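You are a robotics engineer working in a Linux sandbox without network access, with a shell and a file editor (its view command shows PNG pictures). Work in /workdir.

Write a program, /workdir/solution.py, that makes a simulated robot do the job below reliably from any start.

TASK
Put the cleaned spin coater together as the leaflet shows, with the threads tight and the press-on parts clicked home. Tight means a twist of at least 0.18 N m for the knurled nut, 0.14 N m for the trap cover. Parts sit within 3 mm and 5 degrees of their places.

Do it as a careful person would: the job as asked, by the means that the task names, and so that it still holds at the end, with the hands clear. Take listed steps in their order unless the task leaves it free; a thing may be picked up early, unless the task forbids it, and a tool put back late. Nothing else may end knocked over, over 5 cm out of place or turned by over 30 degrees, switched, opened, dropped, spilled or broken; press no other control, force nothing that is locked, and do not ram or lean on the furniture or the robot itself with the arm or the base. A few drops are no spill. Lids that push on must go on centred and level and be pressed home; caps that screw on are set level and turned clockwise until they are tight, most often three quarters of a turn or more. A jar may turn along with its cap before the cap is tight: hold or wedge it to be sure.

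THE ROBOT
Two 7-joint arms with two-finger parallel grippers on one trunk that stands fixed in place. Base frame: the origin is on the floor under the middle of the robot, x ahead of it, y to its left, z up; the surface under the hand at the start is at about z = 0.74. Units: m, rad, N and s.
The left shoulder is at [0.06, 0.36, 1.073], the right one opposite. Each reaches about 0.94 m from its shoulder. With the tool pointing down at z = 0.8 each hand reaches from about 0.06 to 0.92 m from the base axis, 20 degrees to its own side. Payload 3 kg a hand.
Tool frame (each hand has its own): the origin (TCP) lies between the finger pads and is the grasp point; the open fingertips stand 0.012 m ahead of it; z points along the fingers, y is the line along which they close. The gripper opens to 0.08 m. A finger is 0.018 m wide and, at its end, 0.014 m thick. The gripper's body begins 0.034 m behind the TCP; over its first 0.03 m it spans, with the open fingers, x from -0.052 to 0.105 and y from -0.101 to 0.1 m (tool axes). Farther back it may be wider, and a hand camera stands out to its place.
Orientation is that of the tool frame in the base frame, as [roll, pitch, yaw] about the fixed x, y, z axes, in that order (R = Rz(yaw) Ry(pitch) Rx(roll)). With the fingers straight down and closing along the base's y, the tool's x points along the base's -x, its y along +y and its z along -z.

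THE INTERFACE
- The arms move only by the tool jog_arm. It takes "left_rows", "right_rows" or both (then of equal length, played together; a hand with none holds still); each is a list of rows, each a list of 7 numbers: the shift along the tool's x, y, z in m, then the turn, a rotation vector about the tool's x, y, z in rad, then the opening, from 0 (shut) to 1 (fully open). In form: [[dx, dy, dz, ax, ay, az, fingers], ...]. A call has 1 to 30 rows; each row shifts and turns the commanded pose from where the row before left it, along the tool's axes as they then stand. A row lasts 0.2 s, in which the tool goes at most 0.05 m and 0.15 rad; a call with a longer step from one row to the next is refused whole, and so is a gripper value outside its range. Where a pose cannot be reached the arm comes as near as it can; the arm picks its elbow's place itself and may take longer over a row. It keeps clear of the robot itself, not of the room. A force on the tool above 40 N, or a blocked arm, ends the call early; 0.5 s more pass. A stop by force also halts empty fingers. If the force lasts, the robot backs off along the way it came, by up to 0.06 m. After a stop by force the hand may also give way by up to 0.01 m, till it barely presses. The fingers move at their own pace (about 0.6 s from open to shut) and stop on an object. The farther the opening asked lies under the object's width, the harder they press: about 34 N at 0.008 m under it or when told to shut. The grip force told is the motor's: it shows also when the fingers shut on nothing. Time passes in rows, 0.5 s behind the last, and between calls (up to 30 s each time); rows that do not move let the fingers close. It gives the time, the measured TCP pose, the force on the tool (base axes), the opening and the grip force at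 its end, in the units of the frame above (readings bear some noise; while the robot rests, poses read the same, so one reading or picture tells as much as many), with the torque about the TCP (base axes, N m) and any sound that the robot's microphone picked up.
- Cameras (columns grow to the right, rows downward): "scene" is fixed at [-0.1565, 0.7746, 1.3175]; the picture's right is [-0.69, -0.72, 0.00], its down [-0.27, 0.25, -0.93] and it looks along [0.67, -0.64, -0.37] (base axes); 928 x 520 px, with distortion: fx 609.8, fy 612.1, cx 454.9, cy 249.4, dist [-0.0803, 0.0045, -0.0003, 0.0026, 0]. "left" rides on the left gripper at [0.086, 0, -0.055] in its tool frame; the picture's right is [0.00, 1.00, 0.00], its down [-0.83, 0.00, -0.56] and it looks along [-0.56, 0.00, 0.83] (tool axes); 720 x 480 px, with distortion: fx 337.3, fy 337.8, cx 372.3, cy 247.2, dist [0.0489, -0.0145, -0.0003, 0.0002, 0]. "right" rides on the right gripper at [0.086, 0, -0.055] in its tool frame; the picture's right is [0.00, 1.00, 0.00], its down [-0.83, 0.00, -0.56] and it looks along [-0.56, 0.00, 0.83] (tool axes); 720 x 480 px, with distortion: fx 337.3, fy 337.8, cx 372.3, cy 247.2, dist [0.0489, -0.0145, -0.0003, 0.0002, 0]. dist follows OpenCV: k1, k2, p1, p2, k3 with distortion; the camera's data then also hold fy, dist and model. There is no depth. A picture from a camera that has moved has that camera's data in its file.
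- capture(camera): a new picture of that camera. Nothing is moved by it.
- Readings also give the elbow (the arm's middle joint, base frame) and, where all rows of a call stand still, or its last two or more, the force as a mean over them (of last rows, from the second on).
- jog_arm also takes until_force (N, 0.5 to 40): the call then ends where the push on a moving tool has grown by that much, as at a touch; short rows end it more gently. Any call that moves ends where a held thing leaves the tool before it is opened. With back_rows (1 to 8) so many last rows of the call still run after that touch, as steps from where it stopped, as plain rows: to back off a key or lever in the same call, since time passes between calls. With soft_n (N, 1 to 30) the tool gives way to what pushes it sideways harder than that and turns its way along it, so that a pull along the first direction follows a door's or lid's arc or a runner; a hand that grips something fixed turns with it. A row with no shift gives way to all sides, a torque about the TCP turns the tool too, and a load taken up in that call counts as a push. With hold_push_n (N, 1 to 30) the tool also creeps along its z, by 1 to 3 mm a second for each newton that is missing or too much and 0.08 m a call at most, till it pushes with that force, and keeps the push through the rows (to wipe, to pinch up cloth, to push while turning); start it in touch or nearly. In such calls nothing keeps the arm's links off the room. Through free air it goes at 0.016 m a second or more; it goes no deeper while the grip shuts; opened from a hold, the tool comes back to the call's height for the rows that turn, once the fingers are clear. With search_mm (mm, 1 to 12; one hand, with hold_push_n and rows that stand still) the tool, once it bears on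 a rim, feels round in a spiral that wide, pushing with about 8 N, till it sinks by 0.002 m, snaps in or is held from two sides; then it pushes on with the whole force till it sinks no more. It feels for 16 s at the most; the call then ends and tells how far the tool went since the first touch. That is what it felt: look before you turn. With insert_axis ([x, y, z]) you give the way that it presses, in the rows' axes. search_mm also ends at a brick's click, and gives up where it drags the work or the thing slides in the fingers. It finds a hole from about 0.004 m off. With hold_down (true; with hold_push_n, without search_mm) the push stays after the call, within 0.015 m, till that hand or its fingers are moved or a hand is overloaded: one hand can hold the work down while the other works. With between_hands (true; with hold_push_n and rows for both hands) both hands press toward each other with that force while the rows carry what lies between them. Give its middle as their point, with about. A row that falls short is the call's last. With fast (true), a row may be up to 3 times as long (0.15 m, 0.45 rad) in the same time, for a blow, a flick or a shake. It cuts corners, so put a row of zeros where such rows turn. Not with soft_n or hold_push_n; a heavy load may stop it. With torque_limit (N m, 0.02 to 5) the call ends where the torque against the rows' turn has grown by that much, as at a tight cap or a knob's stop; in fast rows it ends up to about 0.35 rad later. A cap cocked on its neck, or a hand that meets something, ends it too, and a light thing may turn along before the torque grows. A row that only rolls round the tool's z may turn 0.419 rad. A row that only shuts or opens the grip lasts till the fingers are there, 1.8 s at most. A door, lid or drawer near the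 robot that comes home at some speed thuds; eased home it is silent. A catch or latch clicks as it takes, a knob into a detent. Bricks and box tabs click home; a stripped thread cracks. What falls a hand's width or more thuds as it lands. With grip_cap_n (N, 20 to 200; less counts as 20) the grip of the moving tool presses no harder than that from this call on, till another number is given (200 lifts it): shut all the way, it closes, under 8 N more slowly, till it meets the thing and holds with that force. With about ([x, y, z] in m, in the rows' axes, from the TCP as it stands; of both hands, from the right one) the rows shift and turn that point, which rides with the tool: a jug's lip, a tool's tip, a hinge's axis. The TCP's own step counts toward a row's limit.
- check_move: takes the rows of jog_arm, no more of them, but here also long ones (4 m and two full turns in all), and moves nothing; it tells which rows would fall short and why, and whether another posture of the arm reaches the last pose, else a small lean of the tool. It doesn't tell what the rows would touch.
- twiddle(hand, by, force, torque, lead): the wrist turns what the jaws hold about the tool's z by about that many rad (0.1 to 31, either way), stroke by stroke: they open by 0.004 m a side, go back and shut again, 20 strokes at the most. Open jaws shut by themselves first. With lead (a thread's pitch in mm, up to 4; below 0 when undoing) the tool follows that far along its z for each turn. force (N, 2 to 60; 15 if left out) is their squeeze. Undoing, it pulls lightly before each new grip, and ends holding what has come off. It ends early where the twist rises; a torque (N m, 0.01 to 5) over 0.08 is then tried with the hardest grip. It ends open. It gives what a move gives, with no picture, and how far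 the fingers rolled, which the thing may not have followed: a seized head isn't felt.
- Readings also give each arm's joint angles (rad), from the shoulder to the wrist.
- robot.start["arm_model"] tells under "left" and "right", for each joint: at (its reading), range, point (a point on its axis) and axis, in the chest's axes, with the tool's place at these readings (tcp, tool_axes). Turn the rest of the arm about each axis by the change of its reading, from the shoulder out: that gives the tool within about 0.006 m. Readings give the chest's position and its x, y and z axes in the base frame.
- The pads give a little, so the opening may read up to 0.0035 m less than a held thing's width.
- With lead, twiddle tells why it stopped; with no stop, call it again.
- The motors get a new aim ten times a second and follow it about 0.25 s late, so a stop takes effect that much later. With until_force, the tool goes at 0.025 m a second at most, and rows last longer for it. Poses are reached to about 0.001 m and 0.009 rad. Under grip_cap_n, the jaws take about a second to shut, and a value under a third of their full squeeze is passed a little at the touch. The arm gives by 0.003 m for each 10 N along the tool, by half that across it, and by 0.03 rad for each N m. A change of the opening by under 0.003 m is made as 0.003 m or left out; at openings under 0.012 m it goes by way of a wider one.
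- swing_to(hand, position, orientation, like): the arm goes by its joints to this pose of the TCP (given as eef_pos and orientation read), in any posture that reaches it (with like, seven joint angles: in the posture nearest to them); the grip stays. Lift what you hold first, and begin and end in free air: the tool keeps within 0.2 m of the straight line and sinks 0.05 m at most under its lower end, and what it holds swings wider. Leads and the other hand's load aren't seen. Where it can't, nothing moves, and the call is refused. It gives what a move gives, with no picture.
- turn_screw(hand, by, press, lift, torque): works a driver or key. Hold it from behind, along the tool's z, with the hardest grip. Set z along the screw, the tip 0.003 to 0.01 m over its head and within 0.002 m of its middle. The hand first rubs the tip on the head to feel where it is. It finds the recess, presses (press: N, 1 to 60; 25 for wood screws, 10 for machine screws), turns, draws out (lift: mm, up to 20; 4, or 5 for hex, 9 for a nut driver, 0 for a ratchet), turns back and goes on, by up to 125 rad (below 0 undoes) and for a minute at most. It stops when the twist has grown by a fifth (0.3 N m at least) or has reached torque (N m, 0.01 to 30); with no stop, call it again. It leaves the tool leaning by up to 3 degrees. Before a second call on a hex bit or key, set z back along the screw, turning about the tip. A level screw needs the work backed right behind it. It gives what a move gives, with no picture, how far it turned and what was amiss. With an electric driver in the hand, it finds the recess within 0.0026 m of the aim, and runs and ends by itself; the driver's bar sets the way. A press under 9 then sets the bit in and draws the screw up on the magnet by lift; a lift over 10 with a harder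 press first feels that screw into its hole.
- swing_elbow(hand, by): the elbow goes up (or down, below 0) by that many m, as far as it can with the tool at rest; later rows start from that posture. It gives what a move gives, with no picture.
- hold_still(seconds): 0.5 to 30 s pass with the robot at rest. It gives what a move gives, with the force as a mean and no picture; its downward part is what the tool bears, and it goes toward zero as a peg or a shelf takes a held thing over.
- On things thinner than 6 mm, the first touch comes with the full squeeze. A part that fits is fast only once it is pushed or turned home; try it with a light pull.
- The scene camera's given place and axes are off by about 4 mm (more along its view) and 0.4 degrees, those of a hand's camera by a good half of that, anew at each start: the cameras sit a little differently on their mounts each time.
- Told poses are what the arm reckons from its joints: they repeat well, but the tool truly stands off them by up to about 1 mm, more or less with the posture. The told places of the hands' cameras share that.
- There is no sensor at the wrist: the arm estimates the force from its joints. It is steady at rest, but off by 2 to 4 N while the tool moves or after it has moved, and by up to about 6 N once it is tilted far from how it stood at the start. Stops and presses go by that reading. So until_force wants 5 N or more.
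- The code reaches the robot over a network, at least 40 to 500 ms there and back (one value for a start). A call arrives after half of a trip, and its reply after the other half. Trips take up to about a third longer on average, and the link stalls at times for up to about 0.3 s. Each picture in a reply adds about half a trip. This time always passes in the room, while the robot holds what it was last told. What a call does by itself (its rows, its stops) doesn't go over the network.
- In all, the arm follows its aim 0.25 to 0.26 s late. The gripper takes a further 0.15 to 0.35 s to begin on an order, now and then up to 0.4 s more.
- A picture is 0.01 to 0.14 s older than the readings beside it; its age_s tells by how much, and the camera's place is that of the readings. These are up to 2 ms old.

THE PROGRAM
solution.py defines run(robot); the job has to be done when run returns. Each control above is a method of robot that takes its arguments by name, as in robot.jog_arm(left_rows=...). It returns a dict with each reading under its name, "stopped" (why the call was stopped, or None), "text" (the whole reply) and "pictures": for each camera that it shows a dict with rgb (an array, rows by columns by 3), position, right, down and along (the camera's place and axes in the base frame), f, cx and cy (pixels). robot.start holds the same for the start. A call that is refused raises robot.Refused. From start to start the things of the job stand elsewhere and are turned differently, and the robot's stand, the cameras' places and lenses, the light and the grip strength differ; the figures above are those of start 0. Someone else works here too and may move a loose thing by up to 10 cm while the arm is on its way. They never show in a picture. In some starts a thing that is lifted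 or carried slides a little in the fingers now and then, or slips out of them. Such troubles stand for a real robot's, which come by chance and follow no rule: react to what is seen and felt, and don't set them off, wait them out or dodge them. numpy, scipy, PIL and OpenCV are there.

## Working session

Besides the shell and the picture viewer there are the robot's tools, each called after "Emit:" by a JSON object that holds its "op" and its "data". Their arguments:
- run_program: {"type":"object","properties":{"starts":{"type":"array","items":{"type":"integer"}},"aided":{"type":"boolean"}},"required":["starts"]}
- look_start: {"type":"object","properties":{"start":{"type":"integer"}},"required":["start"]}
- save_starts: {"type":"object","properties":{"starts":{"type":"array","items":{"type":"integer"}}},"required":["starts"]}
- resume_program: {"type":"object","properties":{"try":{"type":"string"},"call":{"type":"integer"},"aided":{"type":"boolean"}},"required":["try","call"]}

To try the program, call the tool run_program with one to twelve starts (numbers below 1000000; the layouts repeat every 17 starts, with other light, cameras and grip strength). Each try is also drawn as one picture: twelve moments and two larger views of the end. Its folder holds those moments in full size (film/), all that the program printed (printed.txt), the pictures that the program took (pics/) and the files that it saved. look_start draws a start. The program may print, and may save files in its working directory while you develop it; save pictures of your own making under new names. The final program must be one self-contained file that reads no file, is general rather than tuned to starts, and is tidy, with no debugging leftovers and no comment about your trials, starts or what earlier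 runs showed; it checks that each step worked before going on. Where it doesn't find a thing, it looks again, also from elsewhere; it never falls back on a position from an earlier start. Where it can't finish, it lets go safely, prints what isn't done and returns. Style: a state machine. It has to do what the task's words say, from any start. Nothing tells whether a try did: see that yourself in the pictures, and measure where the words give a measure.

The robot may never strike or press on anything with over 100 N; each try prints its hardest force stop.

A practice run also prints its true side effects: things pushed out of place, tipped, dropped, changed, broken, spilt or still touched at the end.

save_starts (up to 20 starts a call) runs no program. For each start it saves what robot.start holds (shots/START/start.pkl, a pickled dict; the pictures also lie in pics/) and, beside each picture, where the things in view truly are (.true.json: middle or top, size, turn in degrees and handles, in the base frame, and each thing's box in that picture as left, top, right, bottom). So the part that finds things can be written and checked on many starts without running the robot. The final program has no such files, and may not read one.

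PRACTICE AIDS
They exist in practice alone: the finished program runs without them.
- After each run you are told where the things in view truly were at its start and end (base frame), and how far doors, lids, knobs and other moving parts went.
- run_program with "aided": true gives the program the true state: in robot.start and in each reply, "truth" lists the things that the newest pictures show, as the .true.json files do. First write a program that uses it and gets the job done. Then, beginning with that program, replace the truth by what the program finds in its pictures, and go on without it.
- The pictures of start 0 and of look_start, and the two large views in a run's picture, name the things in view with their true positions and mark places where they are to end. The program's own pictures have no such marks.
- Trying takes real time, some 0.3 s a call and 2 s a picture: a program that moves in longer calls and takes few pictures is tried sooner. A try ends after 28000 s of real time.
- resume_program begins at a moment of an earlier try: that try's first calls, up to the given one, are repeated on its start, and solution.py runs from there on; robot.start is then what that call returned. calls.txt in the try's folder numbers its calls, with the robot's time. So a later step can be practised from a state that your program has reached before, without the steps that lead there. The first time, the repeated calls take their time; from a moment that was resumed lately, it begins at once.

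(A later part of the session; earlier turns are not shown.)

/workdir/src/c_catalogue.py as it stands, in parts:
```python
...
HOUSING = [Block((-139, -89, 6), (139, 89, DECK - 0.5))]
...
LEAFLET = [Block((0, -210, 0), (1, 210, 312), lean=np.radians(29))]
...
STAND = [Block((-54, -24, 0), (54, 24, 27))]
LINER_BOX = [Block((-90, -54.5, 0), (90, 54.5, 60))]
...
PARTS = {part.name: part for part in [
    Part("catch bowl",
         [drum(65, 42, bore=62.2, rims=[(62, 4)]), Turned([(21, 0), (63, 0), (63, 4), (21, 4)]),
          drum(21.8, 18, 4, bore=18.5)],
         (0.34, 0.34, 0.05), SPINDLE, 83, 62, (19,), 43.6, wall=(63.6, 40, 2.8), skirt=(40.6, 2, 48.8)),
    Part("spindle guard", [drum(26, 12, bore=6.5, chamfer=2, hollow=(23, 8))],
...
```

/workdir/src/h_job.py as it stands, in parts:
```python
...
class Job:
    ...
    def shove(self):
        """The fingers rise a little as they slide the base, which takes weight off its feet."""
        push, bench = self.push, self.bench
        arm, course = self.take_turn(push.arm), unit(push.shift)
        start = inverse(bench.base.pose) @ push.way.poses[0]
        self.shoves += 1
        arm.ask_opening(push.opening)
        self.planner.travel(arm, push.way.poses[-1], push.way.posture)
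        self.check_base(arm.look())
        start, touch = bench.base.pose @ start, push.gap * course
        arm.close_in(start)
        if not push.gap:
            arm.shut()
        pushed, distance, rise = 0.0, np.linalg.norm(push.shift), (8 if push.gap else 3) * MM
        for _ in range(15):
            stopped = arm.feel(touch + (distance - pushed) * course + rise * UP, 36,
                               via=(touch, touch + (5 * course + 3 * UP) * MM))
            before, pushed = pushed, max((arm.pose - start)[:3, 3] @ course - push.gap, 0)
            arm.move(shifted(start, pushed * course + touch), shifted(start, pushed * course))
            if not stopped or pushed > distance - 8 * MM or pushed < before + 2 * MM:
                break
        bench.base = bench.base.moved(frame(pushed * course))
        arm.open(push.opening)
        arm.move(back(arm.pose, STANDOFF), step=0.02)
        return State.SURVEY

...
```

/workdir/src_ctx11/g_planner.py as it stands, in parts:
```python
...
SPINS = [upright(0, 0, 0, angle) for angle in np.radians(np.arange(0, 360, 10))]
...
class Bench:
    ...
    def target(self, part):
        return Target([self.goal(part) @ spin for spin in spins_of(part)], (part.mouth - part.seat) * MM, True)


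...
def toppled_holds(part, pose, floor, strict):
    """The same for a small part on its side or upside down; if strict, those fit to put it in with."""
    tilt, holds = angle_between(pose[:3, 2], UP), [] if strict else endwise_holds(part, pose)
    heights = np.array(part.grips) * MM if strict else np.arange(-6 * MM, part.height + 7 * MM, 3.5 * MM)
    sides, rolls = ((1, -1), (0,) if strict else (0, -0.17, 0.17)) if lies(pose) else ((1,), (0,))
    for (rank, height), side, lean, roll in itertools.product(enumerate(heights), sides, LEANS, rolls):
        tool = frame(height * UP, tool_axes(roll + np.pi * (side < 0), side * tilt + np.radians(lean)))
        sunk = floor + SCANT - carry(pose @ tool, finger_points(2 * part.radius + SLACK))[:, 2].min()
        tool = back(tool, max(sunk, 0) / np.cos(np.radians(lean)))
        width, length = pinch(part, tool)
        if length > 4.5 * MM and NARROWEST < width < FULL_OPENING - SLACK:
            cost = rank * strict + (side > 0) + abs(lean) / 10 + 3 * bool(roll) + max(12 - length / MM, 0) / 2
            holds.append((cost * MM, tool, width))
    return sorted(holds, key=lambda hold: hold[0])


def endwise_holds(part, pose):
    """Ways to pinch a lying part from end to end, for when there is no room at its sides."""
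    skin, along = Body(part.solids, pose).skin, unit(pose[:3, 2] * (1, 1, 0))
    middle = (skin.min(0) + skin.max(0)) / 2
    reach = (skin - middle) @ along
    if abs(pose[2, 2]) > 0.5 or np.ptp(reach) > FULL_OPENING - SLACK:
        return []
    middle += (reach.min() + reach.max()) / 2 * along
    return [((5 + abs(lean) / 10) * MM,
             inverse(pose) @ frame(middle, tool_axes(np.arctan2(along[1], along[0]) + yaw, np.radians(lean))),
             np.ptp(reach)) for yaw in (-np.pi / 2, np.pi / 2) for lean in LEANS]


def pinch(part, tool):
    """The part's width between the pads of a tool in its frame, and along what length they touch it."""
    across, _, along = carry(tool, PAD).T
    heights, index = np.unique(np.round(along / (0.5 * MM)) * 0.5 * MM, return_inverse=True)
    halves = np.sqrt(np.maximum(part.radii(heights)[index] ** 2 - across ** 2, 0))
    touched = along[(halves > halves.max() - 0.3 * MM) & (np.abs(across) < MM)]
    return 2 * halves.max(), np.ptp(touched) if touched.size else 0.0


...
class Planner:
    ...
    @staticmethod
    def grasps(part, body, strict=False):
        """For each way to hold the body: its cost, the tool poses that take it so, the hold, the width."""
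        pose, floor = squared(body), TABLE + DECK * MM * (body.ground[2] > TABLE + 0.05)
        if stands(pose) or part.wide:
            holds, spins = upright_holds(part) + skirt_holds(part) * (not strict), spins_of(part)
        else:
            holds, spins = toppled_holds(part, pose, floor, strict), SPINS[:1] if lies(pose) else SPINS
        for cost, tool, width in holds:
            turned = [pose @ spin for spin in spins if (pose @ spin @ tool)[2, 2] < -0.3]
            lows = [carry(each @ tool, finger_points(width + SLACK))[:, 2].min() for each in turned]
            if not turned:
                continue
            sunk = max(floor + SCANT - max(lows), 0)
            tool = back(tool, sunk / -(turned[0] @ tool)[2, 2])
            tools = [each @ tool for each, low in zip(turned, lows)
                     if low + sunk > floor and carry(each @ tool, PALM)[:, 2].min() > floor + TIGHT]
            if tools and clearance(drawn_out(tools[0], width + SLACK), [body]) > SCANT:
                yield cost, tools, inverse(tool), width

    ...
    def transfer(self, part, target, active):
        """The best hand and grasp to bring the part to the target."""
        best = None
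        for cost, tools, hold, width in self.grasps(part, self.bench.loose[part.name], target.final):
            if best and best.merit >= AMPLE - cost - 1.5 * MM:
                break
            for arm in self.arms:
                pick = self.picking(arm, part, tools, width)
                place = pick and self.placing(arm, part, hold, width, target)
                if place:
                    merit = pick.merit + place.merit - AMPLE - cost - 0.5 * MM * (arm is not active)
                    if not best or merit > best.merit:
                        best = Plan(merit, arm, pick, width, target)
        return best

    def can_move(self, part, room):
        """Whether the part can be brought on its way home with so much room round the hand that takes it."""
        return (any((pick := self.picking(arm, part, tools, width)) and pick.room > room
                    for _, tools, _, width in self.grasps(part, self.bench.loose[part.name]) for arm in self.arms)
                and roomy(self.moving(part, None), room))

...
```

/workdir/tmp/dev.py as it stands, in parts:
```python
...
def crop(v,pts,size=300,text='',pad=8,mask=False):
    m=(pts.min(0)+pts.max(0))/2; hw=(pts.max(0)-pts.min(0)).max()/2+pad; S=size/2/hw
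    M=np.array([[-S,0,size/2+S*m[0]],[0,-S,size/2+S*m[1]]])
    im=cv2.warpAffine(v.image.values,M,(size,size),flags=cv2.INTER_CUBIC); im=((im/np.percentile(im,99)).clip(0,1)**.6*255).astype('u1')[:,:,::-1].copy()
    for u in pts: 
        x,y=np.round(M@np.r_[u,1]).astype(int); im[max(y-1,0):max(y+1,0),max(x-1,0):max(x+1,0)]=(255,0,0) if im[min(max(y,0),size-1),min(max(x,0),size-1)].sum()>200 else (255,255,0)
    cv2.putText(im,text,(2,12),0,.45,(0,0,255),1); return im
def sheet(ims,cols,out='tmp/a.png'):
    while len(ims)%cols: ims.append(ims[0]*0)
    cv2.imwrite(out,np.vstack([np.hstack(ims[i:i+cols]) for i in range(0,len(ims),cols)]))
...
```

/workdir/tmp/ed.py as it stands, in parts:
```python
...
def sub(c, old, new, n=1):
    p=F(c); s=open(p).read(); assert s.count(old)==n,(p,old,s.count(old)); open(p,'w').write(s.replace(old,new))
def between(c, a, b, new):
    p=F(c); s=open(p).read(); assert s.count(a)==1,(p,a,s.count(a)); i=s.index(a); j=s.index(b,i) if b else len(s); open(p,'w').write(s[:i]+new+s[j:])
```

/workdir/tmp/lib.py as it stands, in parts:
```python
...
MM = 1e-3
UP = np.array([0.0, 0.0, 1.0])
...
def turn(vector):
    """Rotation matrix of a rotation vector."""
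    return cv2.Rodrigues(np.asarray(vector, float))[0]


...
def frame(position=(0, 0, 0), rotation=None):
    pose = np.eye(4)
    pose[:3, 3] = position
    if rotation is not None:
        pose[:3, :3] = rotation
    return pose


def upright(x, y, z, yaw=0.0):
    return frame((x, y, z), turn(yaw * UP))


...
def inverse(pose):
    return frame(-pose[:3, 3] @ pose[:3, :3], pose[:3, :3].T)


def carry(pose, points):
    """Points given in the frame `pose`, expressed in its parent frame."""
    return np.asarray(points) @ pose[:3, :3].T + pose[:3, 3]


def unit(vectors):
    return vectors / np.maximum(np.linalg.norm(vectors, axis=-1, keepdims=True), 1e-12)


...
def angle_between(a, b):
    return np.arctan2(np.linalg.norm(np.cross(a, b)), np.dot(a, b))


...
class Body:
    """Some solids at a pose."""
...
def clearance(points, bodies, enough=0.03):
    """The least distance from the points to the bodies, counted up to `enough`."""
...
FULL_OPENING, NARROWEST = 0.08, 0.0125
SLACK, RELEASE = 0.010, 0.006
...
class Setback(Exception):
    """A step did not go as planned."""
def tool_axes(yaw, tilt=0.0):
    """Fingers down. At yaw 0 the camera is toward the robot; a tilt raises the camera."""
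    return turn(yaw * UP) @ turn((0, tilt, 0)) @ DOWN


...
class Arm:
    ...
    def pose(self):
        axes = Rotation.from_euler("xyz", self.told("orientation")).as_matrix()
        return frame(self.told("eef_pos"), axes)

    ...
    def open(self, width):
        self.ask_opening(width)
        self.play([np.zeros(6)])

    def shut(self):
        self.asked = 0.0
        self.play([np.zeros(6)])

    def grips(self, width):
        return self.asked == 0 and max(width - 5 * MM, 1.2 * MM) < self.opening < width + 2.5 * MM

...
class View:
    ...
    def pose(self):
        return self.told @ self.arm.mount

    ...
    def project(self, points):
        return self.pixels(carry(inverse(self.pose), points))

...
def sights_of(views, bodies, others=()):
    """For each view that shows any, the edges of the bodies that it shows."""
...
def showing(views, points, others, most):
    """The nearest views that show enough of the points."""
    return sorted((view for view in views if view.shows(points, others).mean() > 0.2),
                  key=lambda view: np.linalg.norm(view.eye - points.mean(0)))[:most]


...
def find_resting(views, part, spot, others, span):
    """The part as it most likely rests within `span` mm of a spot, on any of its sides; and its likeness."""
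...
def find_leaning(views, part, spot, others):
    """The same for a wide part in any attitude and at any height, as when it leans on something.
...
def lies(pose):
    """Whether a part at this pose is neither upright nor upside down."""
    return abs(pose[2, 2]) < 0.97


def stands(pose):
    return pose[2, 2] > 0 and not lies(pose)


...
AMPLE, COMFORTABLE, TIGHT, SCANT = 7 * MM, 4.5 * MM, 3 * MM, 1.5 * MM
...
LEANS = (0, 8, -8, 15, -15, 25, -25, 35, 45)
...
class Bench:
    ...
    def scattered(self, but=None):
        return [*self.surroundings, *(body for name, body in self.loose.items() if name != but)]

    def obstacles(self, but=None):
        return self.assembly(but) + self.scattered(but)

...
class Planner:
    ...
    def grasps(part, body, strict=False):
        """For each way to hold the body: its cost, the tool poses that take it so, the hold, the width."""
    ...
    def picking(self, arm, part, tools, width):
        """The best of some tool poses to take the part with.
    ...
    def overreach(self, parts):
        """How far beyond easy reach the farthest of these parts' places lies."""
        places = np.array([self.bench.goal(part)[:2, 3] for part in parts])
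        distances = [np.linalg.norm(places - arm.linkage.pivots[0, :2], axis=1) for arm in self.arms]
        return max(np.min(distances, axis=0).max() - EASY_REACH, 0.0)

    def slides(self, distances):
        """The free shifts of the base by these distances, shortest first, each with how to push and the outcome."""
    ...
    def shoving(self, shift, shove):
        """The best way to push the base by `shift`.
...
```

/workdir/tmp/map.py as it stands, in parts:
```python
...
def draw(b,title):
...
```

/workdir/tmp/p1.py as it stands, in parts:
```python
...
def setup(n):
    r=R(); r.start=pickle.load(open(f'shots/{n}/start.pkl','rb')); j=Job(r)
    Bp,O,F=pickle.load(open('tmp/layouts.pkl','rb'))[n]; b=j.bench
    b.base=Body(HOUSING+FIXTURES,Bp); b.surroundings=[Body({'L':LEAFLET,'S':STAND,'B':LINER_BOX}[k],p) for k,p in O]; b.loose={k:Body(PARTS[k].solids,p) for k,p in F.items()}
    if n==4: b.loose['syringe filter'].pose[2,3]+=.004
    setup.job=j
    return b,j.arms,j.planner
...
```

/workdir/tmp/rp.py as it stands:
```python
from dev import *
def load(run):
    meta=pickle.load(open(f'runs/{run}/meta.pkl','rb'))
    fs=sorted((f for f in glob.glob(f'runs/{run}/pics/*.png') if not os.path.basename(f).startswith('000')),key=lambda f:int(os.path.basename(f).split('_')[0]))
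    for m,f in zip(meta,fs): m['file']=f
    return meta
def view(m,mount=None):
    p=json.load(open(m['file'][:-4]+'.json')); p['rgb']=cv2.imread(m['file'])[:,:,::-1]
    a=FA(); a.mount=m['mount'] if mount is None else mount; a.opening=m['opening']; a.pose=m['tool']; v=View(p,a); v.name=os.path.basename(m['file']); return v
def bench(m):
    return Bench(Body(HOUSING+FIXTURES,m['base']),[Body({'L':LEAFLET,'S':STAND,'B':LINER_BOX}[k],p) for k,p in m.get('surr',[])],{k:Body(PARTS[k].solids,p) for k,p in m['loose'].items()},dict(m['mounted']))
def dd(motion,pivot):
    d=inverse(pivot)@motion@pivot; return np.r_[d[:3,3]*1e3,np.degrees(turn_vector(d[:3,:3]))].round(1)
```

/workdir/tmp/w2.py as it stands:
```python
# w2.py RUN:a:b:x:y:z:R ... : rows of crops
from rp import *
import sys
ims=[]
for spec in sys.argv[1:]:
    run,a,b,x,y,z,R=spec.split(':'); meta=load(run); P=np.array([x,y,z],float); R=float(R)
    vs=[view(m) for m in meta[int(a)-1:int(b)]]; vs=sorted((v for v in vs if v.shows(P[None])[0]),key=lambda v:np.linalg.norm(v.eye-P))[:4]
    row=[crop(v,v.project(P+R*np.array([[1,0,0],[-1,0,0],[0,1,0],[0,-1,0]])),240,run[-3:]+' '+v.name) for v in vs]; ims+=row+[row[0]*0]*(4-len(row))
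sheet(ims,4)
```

```bash
cd /workdir && cat > tmp/u3.py <<'E'
# near-wall benchmark: is there any pick (regular / rough), any shove?
from t2 import *
LAY=pickle.load(open('tmp/layouts.pkl','rb'))
def case(seed):
    rng=np.random.default_rng(seed); n=rng.choice([k for k in LAY if k!=3]); b,arms,pl=p1.setup(n); j=p1.setup.job
    part=PARTS[rng.choice([k for k,p in PARTS.items() if not p.wide])]
    while j.steps[0] is not part:
        k=j.steps.pop(0); del b.loose[k.name]; b.mounted[k.name]=k.home
    src=carry(inverse(b.base.pose),b.loose[part.name].centre)[:2]; dst=np.array(part.place)*MM
    for _ in range(200):
        d=unit(src-dst+rng.normal(size=2)*.07); st=part.stances[rng.integers(len(part.stances))]; pose=upright(0,0,0,rng.uniform(0,7))@st; gap=rng.uniform(0,.025)
        for r in np.arange(0.03,.4,.002):
            body=Body(part.solids,frame(carry(b.base.pose,np.r_[dst+r*d,0]))@pose)
            if clearance(body.skin+(0,0,.007),[Body(HOUSING,b.base.pose)],.1)>gap: break
        if clearance(body.skin,b.scattered(part.name),.1)>0: break
    b.loose[part.name]=body; j.part=part
    return n,j,part,body,gap
def rough(part,pose):
    skin=Body(part.solids,pose).skin; out=[]
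    for yaw in np.radians(np.arange(0,360,15)):
        local=skin@turn(yaw*UP); mid=turn(yaw*UP)@(local.min(0)+local.max(0))/2; w=np.ptp(local[:,1])
        if w<FULL_OPENING-SLACK: out+=[((6+abs(lean)/10)*MM,inverse(pose)@frame(mid,tool_axes(yaw,np.radians(lean))),w) for lean in LEANS]
    return sorted(out,key=lambda h:h[0])
def best(pl,part,body):
    r=0
    for _,t,_,w in pl.grasps(part,body):
        for a in pl.arms:
            if p:=pl.picking(a,part,t,w): r=max(r,p.room)
        if r>TIGHT: break
    return r
if __name__=='__main__':
  old=lib.toppled_holds
  for seed in range(int(sys.argv[1]),int(sys.argv[2])):
    n,j,part,body,gap=case(seed); pl=j.planner; t=time.time()
    lib.toppled_holds=old; r0=best(pl,part,body); r1=-.001; sh=''
    if r0<TIGHT:
        if not stands(body.pose):
            lib.toppled_holds=lambda part,pose,floor,strict: rough(part,pose); r1=best(pl,part,body); lib.toppled_holds=old
        sh='noshove'
        for shift,shove,after in pl.slides((0.04,0.07,0.1,0.14)):
            if after.overreach(j.steps)<=pl.overreach(j.steps) and pl.shoving(shift,shove) and best(after,part,body)>TIGHT: sh='shove%.0f'%(np.linalg.norm(shift)*1e3); break
    print(seed,n,part.name,'tilt %.0f gap %.0f'%(np.degrees(angle_between(body.pose[:3,2],UP)),gap*1e3),np.rint(carry(inverse(j.bench.base.pose),body.centre)[:2]*1e3),'| reg %.0f rough %.0f'%(r0*1e3,r1*1e3),sh,'%.0fs'%(time.time()-t),flush=True)
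E
(timeout 560 python tmp/u3.py 0 60 > tmp/u3a.txt 2>&1 &) ; timeout 560 python tmp/u3.py 100 160 > tmp/u3b.txt 2>&1; sleep 3; cat tmp/u3a.txt tmp/u3b.txt | wc -l;  cat tmp/u3a.txt tmp/u3b.txt | grep -E 'shove|Error'
```

```text
114
2 2 speed knob tilt 90 gap 18 [ 26. 122.] | reg 0 rough 5 shove40 52s
5 11 syringe filter tilt 129 gap 10 [164.  32.] | reg 0 rough 7 shove70 47s
10 16 syringe head tilt 90 gap 3 [  30. -109.] | reg 2 rough 7 noshove 24s
15 5 post sleeve tilt 0 gap 4 [-42. 105.] | reg 2 rough -1 shove40 3s
16 15 small chuck tilt 90 gap 1 [  46. -104.] | reg 0 rough 3 shove40 25s
17 16 syringe filter tilt 129 gap 10 [165. -17.] | reg 0 rough 0 noshove 24s
18 5 bronze element tilt 90 gap 14 [ 25. 118.] | reg 0 rough 4 shove40 78s
26 2 trap cover tilt 90 gap 14 [180.  83.] | reg 2 rough 4 shove40 39s
29 7 spindle guard tilt 90 gap 1 [-49. 112.] | reg 0 rough 5 noshove 23s
35 1 bronze element tilt 0 gap 0 [148. -54.] | reg 0 rough -1 shove40 4s
43 13 medium chuck tilt 66 gap 6 [ 27. 115.] | reg 0 rough 7 noshove 21s
46 13 resist syringe tilt 55 gap 2 [-51. 108.] | reg 0 rough 2 noshove 51s
51 10 syringe head tilt 0 gap 5 [160.  13.] | reg 0 rough -1 shove40 3s
103 15 waste jar tilt 111 gap 3 [  77. -119.] | reg 0 rough 5 shove40 53s
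105 8 medium chuck tilt 90 gap 5 [ 73. 112.] | reg 0 rough 7 shove40 28s
107 1 medium chuck tilt 66 gap 2 [  82. -108.] | reg 0 rough 3 shove40 27s
108 0 syringe filter tilt 0 gap 2 [ 48. 106.] | reg 0 rough -1 noshove 2s
109 15 small chuck tilt 0 gap 5 [  54. -101.] | reg 0 rough -1 shove40 5s
111 13 fragment adapter tilt 90 gap 3 [-169.  -13.] | reg 0 rough 6 noshove 17s
133 13 syringe head tilt 147 gap 6 [113. 111.] | reg 0 rough 6 noshove 24s
135 13 small chuck tilt 0 gap 5 [ 27. 103.] | reg 0 rough -1 noshove 3s
136 7 large chuck tilt 44 gap 13 [-100.  127.] | reg 0 rough 5 noshove 78s
141 10 knurled nut tilt 90 gap 15 [169. -37.] | reg 0 rough 7 shove40 25s
144 8 knurled nut tilt 60 gap 2 [ 84. 104.] | reg 0 rough 3 shove40 29s
146 5 syringe filter tilt 90 gap 4 [-71. 109.] | reg 3 rough 4 shove40 25s
147 0 syringe head tilt 147 gap 7 [164. -43.] | reg 0 rough 7 shove40 34s
154 8 small chuck tilt 90 gap 2 [ 28. 101.] | reg 2 rough 4 shove40 40s
```

```bash
cd /workdir/tmp && python - <<'E'
from ed import *
sub('g', '''    tilt, holds = angle_between(pose[:3, 2], UP), [] if strict else endwise_holds(part, pose)
''', '''    tilt, holds = angle_between(pose[:3, 2], UP), []
''')
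between('g', 'def endwise_holds', 'def pinch(', '''def rough_holds(part, pose):
    """Ways to get a lying part out of a corner: from any side, so that it may turn as the fingers close."""
    skin, holds = Body(part.solids, pose).skin, []
    for lean, yaw in itertools.product(LEANS, np.radians(np.arange(0, 360, 15))):
        seen = skin @ turn(yaw * UP)
        middle, width = turn(yaw * UP) @ (seen.min(0) + seen.max(0)) / 2, np.ptp(seen[:, 1])
        if width < FULL_OPENING - SLACK:
            tool = frame(middle, tool_axes(yaw, np.radians(lean)))
            holds.append(((3 + abs(lean) / 20) * MM, inverse(pose) @ tool, width))
    return holds


''')
sub('g', '''    def grasps(part, body, strict=False):''', '''    def grasps(part, body, strict=False, rough=False):''')
sub('g', '''            holds, spins = toppled_holds(part, pose, floor, strict), SPINS[:1] if lies(pose) else SPINS
        for cost, tool, width in holds:''', '''            holds, spins = toppled_holds(part, pose, floor, strict), SPINS[:1] if lies(pose) else SPINS
            holds += rough_holds(part, pose) if rough and lies(pose) else []
        for cost, tool, width in sorted(holds, key=lambda hold: hold[0]):''')
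sub('g', '''            holds.append((cost * MM, tool, width))
    return sorted(holds, key=lambda hold: hold[0])''', '''            holds.append((cost * MM, tool, width))
    return holds''')
sub('g', '''        best = None
        for cost, tools, hold, width in self.grasps(part, self.bench.loose[part.name], target.final):''', '''        body, best = self.bench.loose[part.name], None
        for cost, tools, hold, width in self.grasps(part, body, strict=target.final, rough=not target.final):''')
sub('g', '''        return (any((pick := self.picking(arm, part, tools, width)) and pick.room > room
                    for _, tools, _, width in self.grasps(part, self.bench.loose[part.name]) for arm in self.arms)''', '''        grasps = self.grasps(part, self.bench.loose[part.name], rough=True)
        return (any((pick := self.picking(arm, part, tools, width)) and pick.room > room
                    for _, tools, _, width in grasps for arm in self.arms)''')
sub('h', '''        arm.shut()
        if not arm.grips(self.plan.width):
            raise Setback("the fingers did not close on it")
        body, _''', '''        arm.shut()
        if self.plan.target and not self.plan.target.final:
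            self.plan.width = min(self.plan.width, arm.opening + 2 * MM)
        if not arm.grips(self.plan.width):
            raise Setback("the fingers did not close on it")
        body, _''')
E
cd .. && ./mk.sh && grep -n -B3 -A3 'def handing' src/g_planner.py | head -5; python tmp/w2.py 031_start126:132:146:.866:.012:.769:.05 031_start131:124:128:.866:.117:.769:.05 && cat > tmp/u4.py <<'E'
from t2 import *
for run,k,P in (('031_start126',132,(.866,.012,.769)),('031_start131',124,(.866,.117,.769))):
    M=load(run); b=bench(M[k-1])
    print([({id(LEAFLET): 'L', id(STAND): 'S', id(LINER_BOX): 'B'}[id(s.solids)],np.rint(s.centre*1e3),np.rint(s.pose[:3,3]*1e3),round(clearance(np.array([P]),[s],.2)*1e3)) for s in b.surroundings])
E
python tmp/u4.py; W=120 tmp/lg.sh 031_start131 '.' | awk '/DROP fragment/{p=1} p' | grep -A1 -E '^SEEK fragment' | grep -v -E '^SEEK|^--' | head; W=120 tmp/lg.sh 031_start126 '.' | awk '/DROP fragment/{p=1} p' | grep -A1 -E '^SEEK fragment' | grep -v -E '^SEEK|^--' | head
```

```text
402-
403-    # ---- Handing a toppled part over, so that the other hand has it by its top
404-
405:    def handing(self, part):
406-        """A grasp of a toppled part from which the other hand can take it."""
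[('L', array([ 904., -191.,  876.]), array([ 828., -191.,  740.]), 19), ('S', array([ 762., -263.,  754.]), array([ 762., -263.,  740.]), 200), ('B', array([951., 529., 770.]), array([951., 529., 740.]), 200)]
[('L', array([901., -89., 876.]), array([825., -89., 740.]), 21), ('S', array([ 760., -162.,  754.]), array([ 760., -162.,  740.]), 200), ('B', array([949., 630., 770.]), array([949., 630., 740.]), 200)]
 rest fragment adapter [865.8 117.1 768.9] tilt 90 like 0.46
CHOOSE fragment adapter t=898 call=535 pic=128
 rest fragment adapter [ 883.9 -294.1 768.7] tilt 90 like 0.23
 rest fragment adapter [865.8 117. 768.8] tilt 90 like 0.44
CHOOSE fragment adapter t=1119 call=653 pic=156
 rest fragment adapter [867.9 116.2 768.7] tilt 90 like 0.45
CHOOSE fragment adapter t=1296 call=740 pic=179
 rest fragment adapter [865.4 117. 768.7] tilt 90 like 0.45
CHOOSE fragment adapter t=1467 call=825 pic=202
 rest fragment adapter [866.2 11.6 768.7] tilt 90 like 0.35
CHOOSE fragment adapter t=858 call=552 pic=136
 rest medium chuck [ 467.2 -190.9 758.6] tilt 0 like 0.85
 rest fragment adapter [868. 11.6 768.7] tilt 90 like 0.33
CHOOSE fragment adapter t=1056 call=664 pic=164
 rest fragment adapter [ 866.5 -395.6 768.9] tilt 90 like 0.31
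 rest trap cover [711.9 -10.7 760.1] tilt 0 like 0.39
CHOOSE fragment adapter t=1249 call=775 pic=192
 rest fragment adapter [ 866.5 -395.6 768.9] tilt 90 like 0.30
 rest trap cover [711.9 -10.9 760. ] tilt 0 like 0.38
```

View /workdir/tmp/a.png

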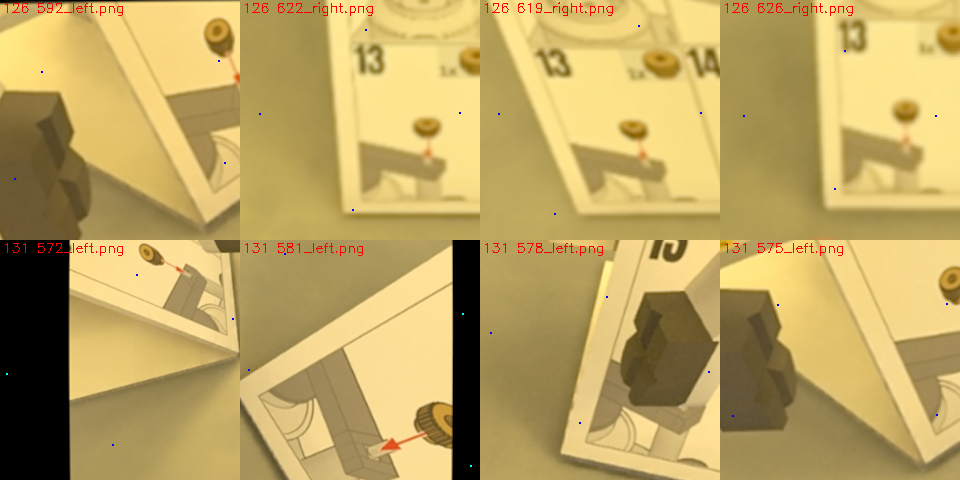

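```bash
cd /workdir && cat > tmp/u5.py <<'E'
from rp import *
import sys
def case(run,pics,name,spot,draw=None):
    M=load(run); b=bench(M[pics[-1]]); b.loose.pop(name,None); mount={m['hand']:m['mount'] for m in M[:60]}
    vs=[view(M[i-1],mount[M[i-1]['hand']]) for i in pics]; part=PARTS[name]; oth=b.obstacles(); spot=np.array(spot)
    t=time.time(); rb,rm=lib.find_resting(vs,part,spot,oth,12); t1=time.time(); body,m=lib.find_leaning(vs,part,spot,oth)
    print(run[4:],pics[0],name,spot*1e3,'rest %.2f |'%rm,*((np.rint(body.centre*1e3),'tilt %.0f merit %.2f'%(np.degrees(angle_between(body.pose[:3,2],UP)),m)) if body else ()),'%.0f+%.0fs'%(t1-t,time.time()-t1),flush=True)
    if draw is not None and body:
        for s in sights_of(showing(vs,body.skin,oth,2),[body],oth): draw.append(crop(s.view,s.view.project(s.points),240,name))
if __name__=='__main__':
  ims=[]
  if sys.argv[1]=='a':
    case('031_start126',range(114,132),'fragment adapter',(.68,.0,.74),ims)
    case('031_start131',range(106,124),'fragment adapter',(.513,.113,.803),ims)
    case('031_start133',range(99,117),'large chuck',(.579,.21,.74),ims)
    case('031_start128',range(306,324),'syringe head',(.69,.09,.74),ims)
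    case('031_start128',range(324,329),'syringe head',(.69,.09,.74))
    sheet(ims,4)
  else:
    for p in ((.528,.008,.74),(.651,.181,.74),(.533,.201,.74),(.742,-.205,.74),(.552,.041,.803),(.624,.047,.74)): case('031_start126',range(114,132),'fragment adapter',p)
    for p in ((.505,.18,.74),(.507,.074,.74),(.779,.092,.74),(.573,0,.74)): case('031_start133',range(99,117),'large chuck',p)
    for p in ((.576,-.005,.74),(.481,.067,.74),(.671,.142,.803)): case('031_start128',range(306,324),'syringe head',p)
E
(python tmp/u5.py b > tmp/u5b.txt 2>&1 &); python tmp/u5.py a; sleep 150; cat tmp/u5b.txt
```

```text
start126 114 fragment adapter [680.   0. 740.] rest 0.15 | [690.  -4. 769.] tilt 118 merit 0.33 2+9s
start131 106 fragment adapter [513. 113. 803.] rest 0.47 | [510. 113. 814.] tilt 10 merit 0.56 3+8s
start133 99 large chuck [579. 210. 740.] rest 0.00 | [558. 176. 840.] tilt 33 merit 0.62 0+8s
start128 306 syringe head [690.  90. 740.] rest 0.51 | 1+8s
start128 324 syringe head [690.  90. 740.] rest 0.53 | [642. 100. 821.] tilt 175 merit 0.73 4+9s
start126 114 fragment adapter [528.   8. 740.] rest 0.46 | 1+8s
start126 114 fragment adapter [651. 181. 740.] rest 0.33 | [698. 184. 788.] tilt 151 merit -0.06 2+8s
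start126 114 fragment adapter [533. 201. 740.] rest 0.36 | 1+8s
start126 114 fragment adapter [ 742. -205.  740.] rest 0.32 | 2+8s
start126 114 fragment adapter [552.  41. 803.] rest 0.22 | 2+9s
start126 114 fragment adapter [624.  47. 740.] rest 0.07 | 2+8s
start133 99 large chuck [505. 180. 740.] rest 0.07 | 2+9s
start133 99 large chuck [507.  74. 740.] rest 0.43 | 2+8s
start133 99 large chuck [779.  92. 740.] rest 0.21 | 2+8s
start133 99 large chuck [573.   0. 740.] rest 0.19 | 2+9s
start128 306 syringe head [576.  -5. 740.] rest 0.11 | 1+9s
start128 306 syringe head [481.  67. 740.] rest 0.21 | 2+9s
start128 306 syringe head [671. 142. 803.] rest 0.20 | 3+9s
```

View /workdir/tmp/a.png

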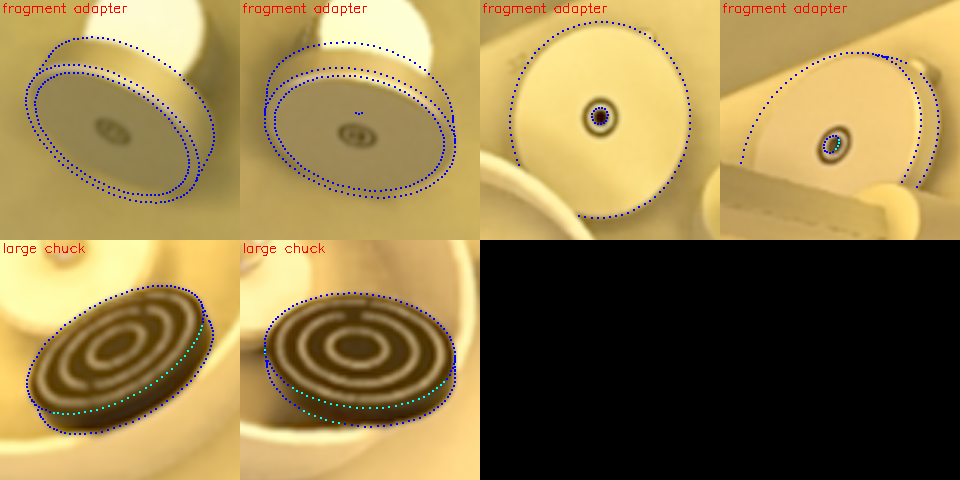

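```bash
cd /workdir && sed -n '/^@dataclass/,$p' src/b_solids.py | tail -75
```

```text
@dataclass
class Body:
    """Some solids at a pose."""

    solids: list
    pose: np.ndarray

    @property
    def centre(self):
        return carry(self.pose, max(self.solids, key=lambda solid: solid.reach).centre)

    @property
    def skin(self):
        """Points on its edges, to stand for it in tests of room."""
        return carry(self.pose, np.vstack([solid.skin for solid in self.solids]))

    @property
    def ground(self):
        """The point under its middle, level with its lowest one."""
        skin = self.skin
        return np.r_[(skin.min(0) + skin.max(0))[:2] / 2, skin[:, 2].min()]

    def moved(self, motion):
        return Body(self.solids, motion @ self.pose)

    def edges(self, eye):
        """Points and tangents along its edges, hidden ones included."""
        points, tangents = joined([solid.edges(carry(inverse(self.pose), eye)) for solid in self.solids])
        return carry(self.pose, points), tangents @ self.pose[:3, :3].T

    def hides(self, points, eye):
        """For each point, whether the body stands between it and the eye."""
        points, eye = carry(inverse(self.pose), points), carry(inverse(self.pose), eye)
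        rays, lengths = unit(eye - points), np.linalg.norm(eye - points, axis=1)
        hidden = np.zeros(len(points), bool)
        for solid in self.solids:
            nearest = ((solid.centre - points) * rays).sum(1)
            chord = solid.reach ** 2 + nearest ** 2 - ((solid.centre - points) ** 2).sum(1)
            chord = np.sqrt(np.maximum(chord, 0))
            travelled = np.maximum(nearest - chord, 0.8 * MM)
            limit = np.minimum(nearest + chord, lengths)
            for step in range(30):
                live = np.flatnonzero((travelled < limit) & ~hidden)
                if not live.size:
                    break
                gap = solid.distance(points[live] + rays[live] * travelled[live, None])
                hidden[live] = gap < -0.3 * MM
                travelled[live] += np.maximum(gap, (0.6 + 0.1 * step) * MM)
        return hidden


def standing(body):
    """The body, turned as it is, on the level z = 0 and with its middle over the origin."""
    return body.moved(frame(-body.ground))


def clearance(points, bodies, enough=0.03):
    """The least distance from the points to the bodies, counted up to `enough`."""
    least = enough
    for body in bodies:
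        local = carry(inverse(body.pose), points)
        for solid in body.solids:
            near = ((local - solid.centre) ** 2).sum(1) < (solid.reach + enough) ** 2
            if near.any():
                least = min(least, solid.distance(local[near]).min())
    return least
```

```bash
cd /workdir && wc -l src/*.py devsrc/*.py && cat mk.sh mkdev.sh && cat tmp/ed.py && cat devsrc/log.py
```

```text
    78 src/a_geometry.py
   166 src/b_solids.py
   146 src/c_catalogue.py
   272 src/d_arm.py
   251 src/e_vision.py
   308 src/f_finder.py
   608 src/g_planner.py
   553 src/h_job.py
   108 devsrc/log.py
    80 devsrc/x1.py
    30 devsrc/x2.py
    39 devsrc/x3.py
    41 devsrc/x4.py
  2680 total
#!/bin/bash
cd /workdir; cat src/[a-z]_*.py > tmp/lib.py
#!/bin/bash
cd /workdir; ./mk.sh; cat tmp/lib.py devsrc/log.py "$@" > solution.py; python3 -c "import ast;ast.parse(open('solution.py').read())"
import glob
def F(c): return glob.glob(f'/workdir/src/{c}_*.py')[0] if len(c)==1 else c
def sub(c, old, new, n=1):
    p=F(c); s=open(p).read(); assert s.count(old)==n,(p,old,s.count(old)); open(p,'w').write(s.replace(old,new))
def between(c, a, b, new):
    p=F(c); s=open(p).read(); assert s.count(a)==1,(p,a,s.count(a)); i=s.index(a); j=s.index(b,i) if b else len(s); open(p,'w').write(s[:i]+new+s[j:])


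# ================= DEV ONLY =================
import time as _time, pickle as _pickle, traceback as _tb, sys as _sys, copy as _copy
np.set_printoptions(suppress=True, precision=1, linewidth=200)
_J = {}
def _L(*a):
    with open('log.txt', 'a') as f: print(*a, file=f)
def _clock():
    return max(a.reading.get('clock', 0) for a in _J['j'].arms)
_settle = settle
def settle(views, bodies, others, spreads, spans=None, pivot=None):
    m, s = _settle(views, bodies, others, spreads, spans, pivot)
    who = _sys._getframe(1).f_code.co_name
    if who not in ('examine', 'find_resting', 'find_leaning', '<listcomp>'):
        p = frame(bodies[0].centre) if pivot is None else pivot
        d = inverse(p) @ m @ p
        n = sum(len(x.points) for x in sights_of(views, [b.moved(m) for b in bodies], others))
        _L('    fit', who, 'd', d[:3, 3] * 1e3, 'deg', np.degrees(turn_vector(d[:3, :3])), 'sup %.2f n %d' % (s, n))
    return m, s
_play = Arm.play
def _p(self, rows, **o):
    h0 = len(self.heard); r = _play(self, rows, **o); j = _J['j']; hd = self.heard[h0:]
    if o or r or hd:
        extra = ''
        if j.hold is not None and j.bench.base is not None:
            extra = 'foot %.1f off %s' % (j.foot, ((j.held.pose - j.bench.goal(j.part))[:2, 3] * 1e3))
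        _L('    play', {k: v for k, v in o.items() if k != 'insert_axis'}, len(rows), extra, 'F', self.told('ft_force'), 'Mz %.2f' % self.told('torque')[2],
           'op %.1f' % (self.opening * 1e3), hd, (r or '')[:90].replace('stopped in ', '').replace('the force on the tool changed by as much as was asked', 'TOUCH'), '%.1f' % j.unscrewed if 'torque_limit' in o else '')
    return r
Arm.play = _p
_call = Arm.call
def _cl(self, control, **a):
    _J['calls'] = _J.get('calls', 0) + 1
    return _call(self, control, **a)
Arm.call = _cl
_fr = find_fallen
def find_fallen(views, part, spot, others, span):
    b, m = _fr(views, part, spot, others, span)
    if b is not None and (_J.get('state') == 'seek' or m > .15): _L('    rest', part.name, b.centre * 1e3, 'tilt %.0f like %.2f' % (np.degrees(angle_between(b.pose[:3, 2], UP)), m))
    return b, m
_check = Arm.check
def _c(self, stopped, goal):
    e = np.linalg.norm((self.pose - goal)[:3, 3]); a = np.linalg.norm(turn_vector(self.pose[:3, :3].T @ goal[:3, :3]))
    if e > .003 or a > .02: _L('    MOVE ERR %.1f mm %.0f mrad' % (e * 1e3, a * 1e3), _sys._getframe(1).f_code.co_name, self.told('joint angles'), self.reading['text'][:400].replace('\n', ' ') if e > .008 else '')
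    _check(self, stopped, goal)
Arm.check = _c
_swing = Arm.swing
def _sw(self, goal, posture):
    t = _clock(); q = self.told('joint angles'); h0 = len(self.heard)
    try: _swing(self, goal, posture)
    finally:
        d = np.abs(self.told('joint angles') - posture).max()
        if d > .3 or self.heard[h0:]: _L('    swing', 'dt %.1f dq %.1f off %.2f' % (_clock() - t, np.abs(q - posture).max(), d), q, self.told('joint angles'), posture, self.heard[h0:])
Arm.swing = _sw
_nt = Job.note
def _n2(self, s):
    _L('  !!NOTE', self.part.name if self.steps else '', _J['state'], s); return _nt(self, s)
Job.note = _n2
_look = Arm.look
def _lk(self):
    v = _look(self); j = _J['j']; _J['pics'] = _J.get('pics', 0) + 1
    _J.setdefault('meta', []).append(dict(n=_J['pics'], state=_J['state'], part=j.part.name if j.steps else None, tool=self.pose, opening=self.opening, hand=self.hand, mount=self.mount.copy(),
        hold=j.hold, base=j.bench.base and j.bench.base.pose, mounted=_copy.deepcopy(j.bench.mounted), loose={k: b.pose for k, b in j.bench.loose.items()}, truth=self.reading.get('truth'), surr=[({id(LEAFLET): 'L', id(STAND): 'S', id(LINER_BOX): 'B'}[id(b.solids)], b.pose) for b in j.bench.surroundings]))
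    tr = self.reading.get('truth')
    if tr and j.steps and _J['state'] not in ('survey', 'calibrate', 'seek'):
        tr = tr['things'] if isinstance(tr, dict) else tr
        t = [x for x in tr if x['name'] == {'lid': 'coater lid'}.get(j.part.name, j.part.name)]
        if t and j.hold is not None:
            sk = j.held; c = carry(sk.pose, (lambda q: (q.min(0) + q.max(0)) / 2)(Body(sk.solids, np.eye(4)).skin))
            _L('    truth-held', (np.array(t[0]['centre']) - c) * 1e3, 'tilt', t[0].get('tilt'))
    return v
Arm.look = _lk
def _wrap(name):
    f = getattr(Job, name)
    def g(self):
        _J['j'] = self; _J['state'] = name; t = _time.time()
        _L('%s %s t=%.0f call=%d pic=%d' % (name.upper(), self.part.name if self.steps else '', _clock(), _J.get('calls', 0), _J.get('pics', 0)))
        try: r = f(self)
        except (Setback, self.robot.Refused) as e: raise
        except Exception: _L(_tb.format_exc()); _pickle.dump(_J.get('meta'), open('meta.pkl', 'wb')); raise
        if name == 'choose' and r is State.APPROACH:
            p = self.plan; _L('    plan', p.arm.hand, 'tilt %.0f' % np.degrees(np.arcsin(p.pick.poses[0][2, 0])), 'room %.1f' % (p.pick.room * 1e3), self.part.name, 'final', p.target and p.target.final, 'q', p.pick.posture, 'cpu %.0f' % (_time.time() - t))
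        if name in ('grasp', 'take'): _L('    hold', self.hold[:3, 3] * 1e3, 'op %.1f' % (self.arm.opening * 1e3), 'gf', self.arm.told('gripper_force'))
        if name == 'choose' and r is State.SHOVE: _L('    shove', self.push.arm.hand, self.push.shift * 1e3, 'op', self.push.opening * 1e3, 'room %.1f' % (self.push.way.room * 1e3))
        if name == 'offer': _L('    meet', self.way.poses[0][:3, 3] * 1e3, self.way.poses[0][:3, 2] * 10, self.handover.pick.poses[0][:3, 2] * 10, 'final', self.handover.target.final, 'cpu %.0f' % (_time.time() - t))
        if name == 'bring': _L('    room %.1f' % (self.way.room * 1e3), 'q', self.arm.told('joint angles'), 'planned', self.way.posture)
        if name == 'inspect' and self.bench.mounted:
            k = list(self.bench.mounted)[-1]; _L('    mounted', k, (self.bench.mounted[k] - PARTS[k].home)[:3, 3] * 1e3, '%.1f' % np.degrees(heading(self.bench.mounted[k])) if PARTS[k].offsets else '')
        if name == 'calibrate':
            for a in self.arms: _L('    mount', a.hand, a.mount[:3, 3] * 1e3, turn_vector(a.mount[:3, :3]) * 1e3)
        if name == 'find':
            import resource; _L('    rss', resource.getrusage(0).ru_maxrss // 1024, 'cpu %.0f' % _time.process_time())
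            _L('    missing', [p.name for p in self.steps if p.name not in self.bench.loose], len(self.bench.surroundings), 'base', self.bench.base.pose[:3, 3] * 1e3, '%.1f' % np.degrees(heading(self.bench.base.pose)))
        if name in ('finish', 'recover', 'choose'): _pickle.dump(_J.get('meta'), open('meta.pkl', 'wb'))
        return r
    setattr(Job, name, g)
for _s in State:
    if _s is not State.DONE: _wrap(_s.name.lower())
_pr = Arm.press
def _prs(self, force, depth):
    pl = self.play
    def play(rows, **o):
        r = pl(rows, **o); _L('      press', np.array(rows[0][:3]) * 1e3, 'z %.1f' % (self.pose[2, 3] * 1e3), 'F', self.told('ft_force'), self.heard); return r
    self.play = play
    try: _pr(self, force, depth)
    finally: del self.play
Arm.press = _prs
```

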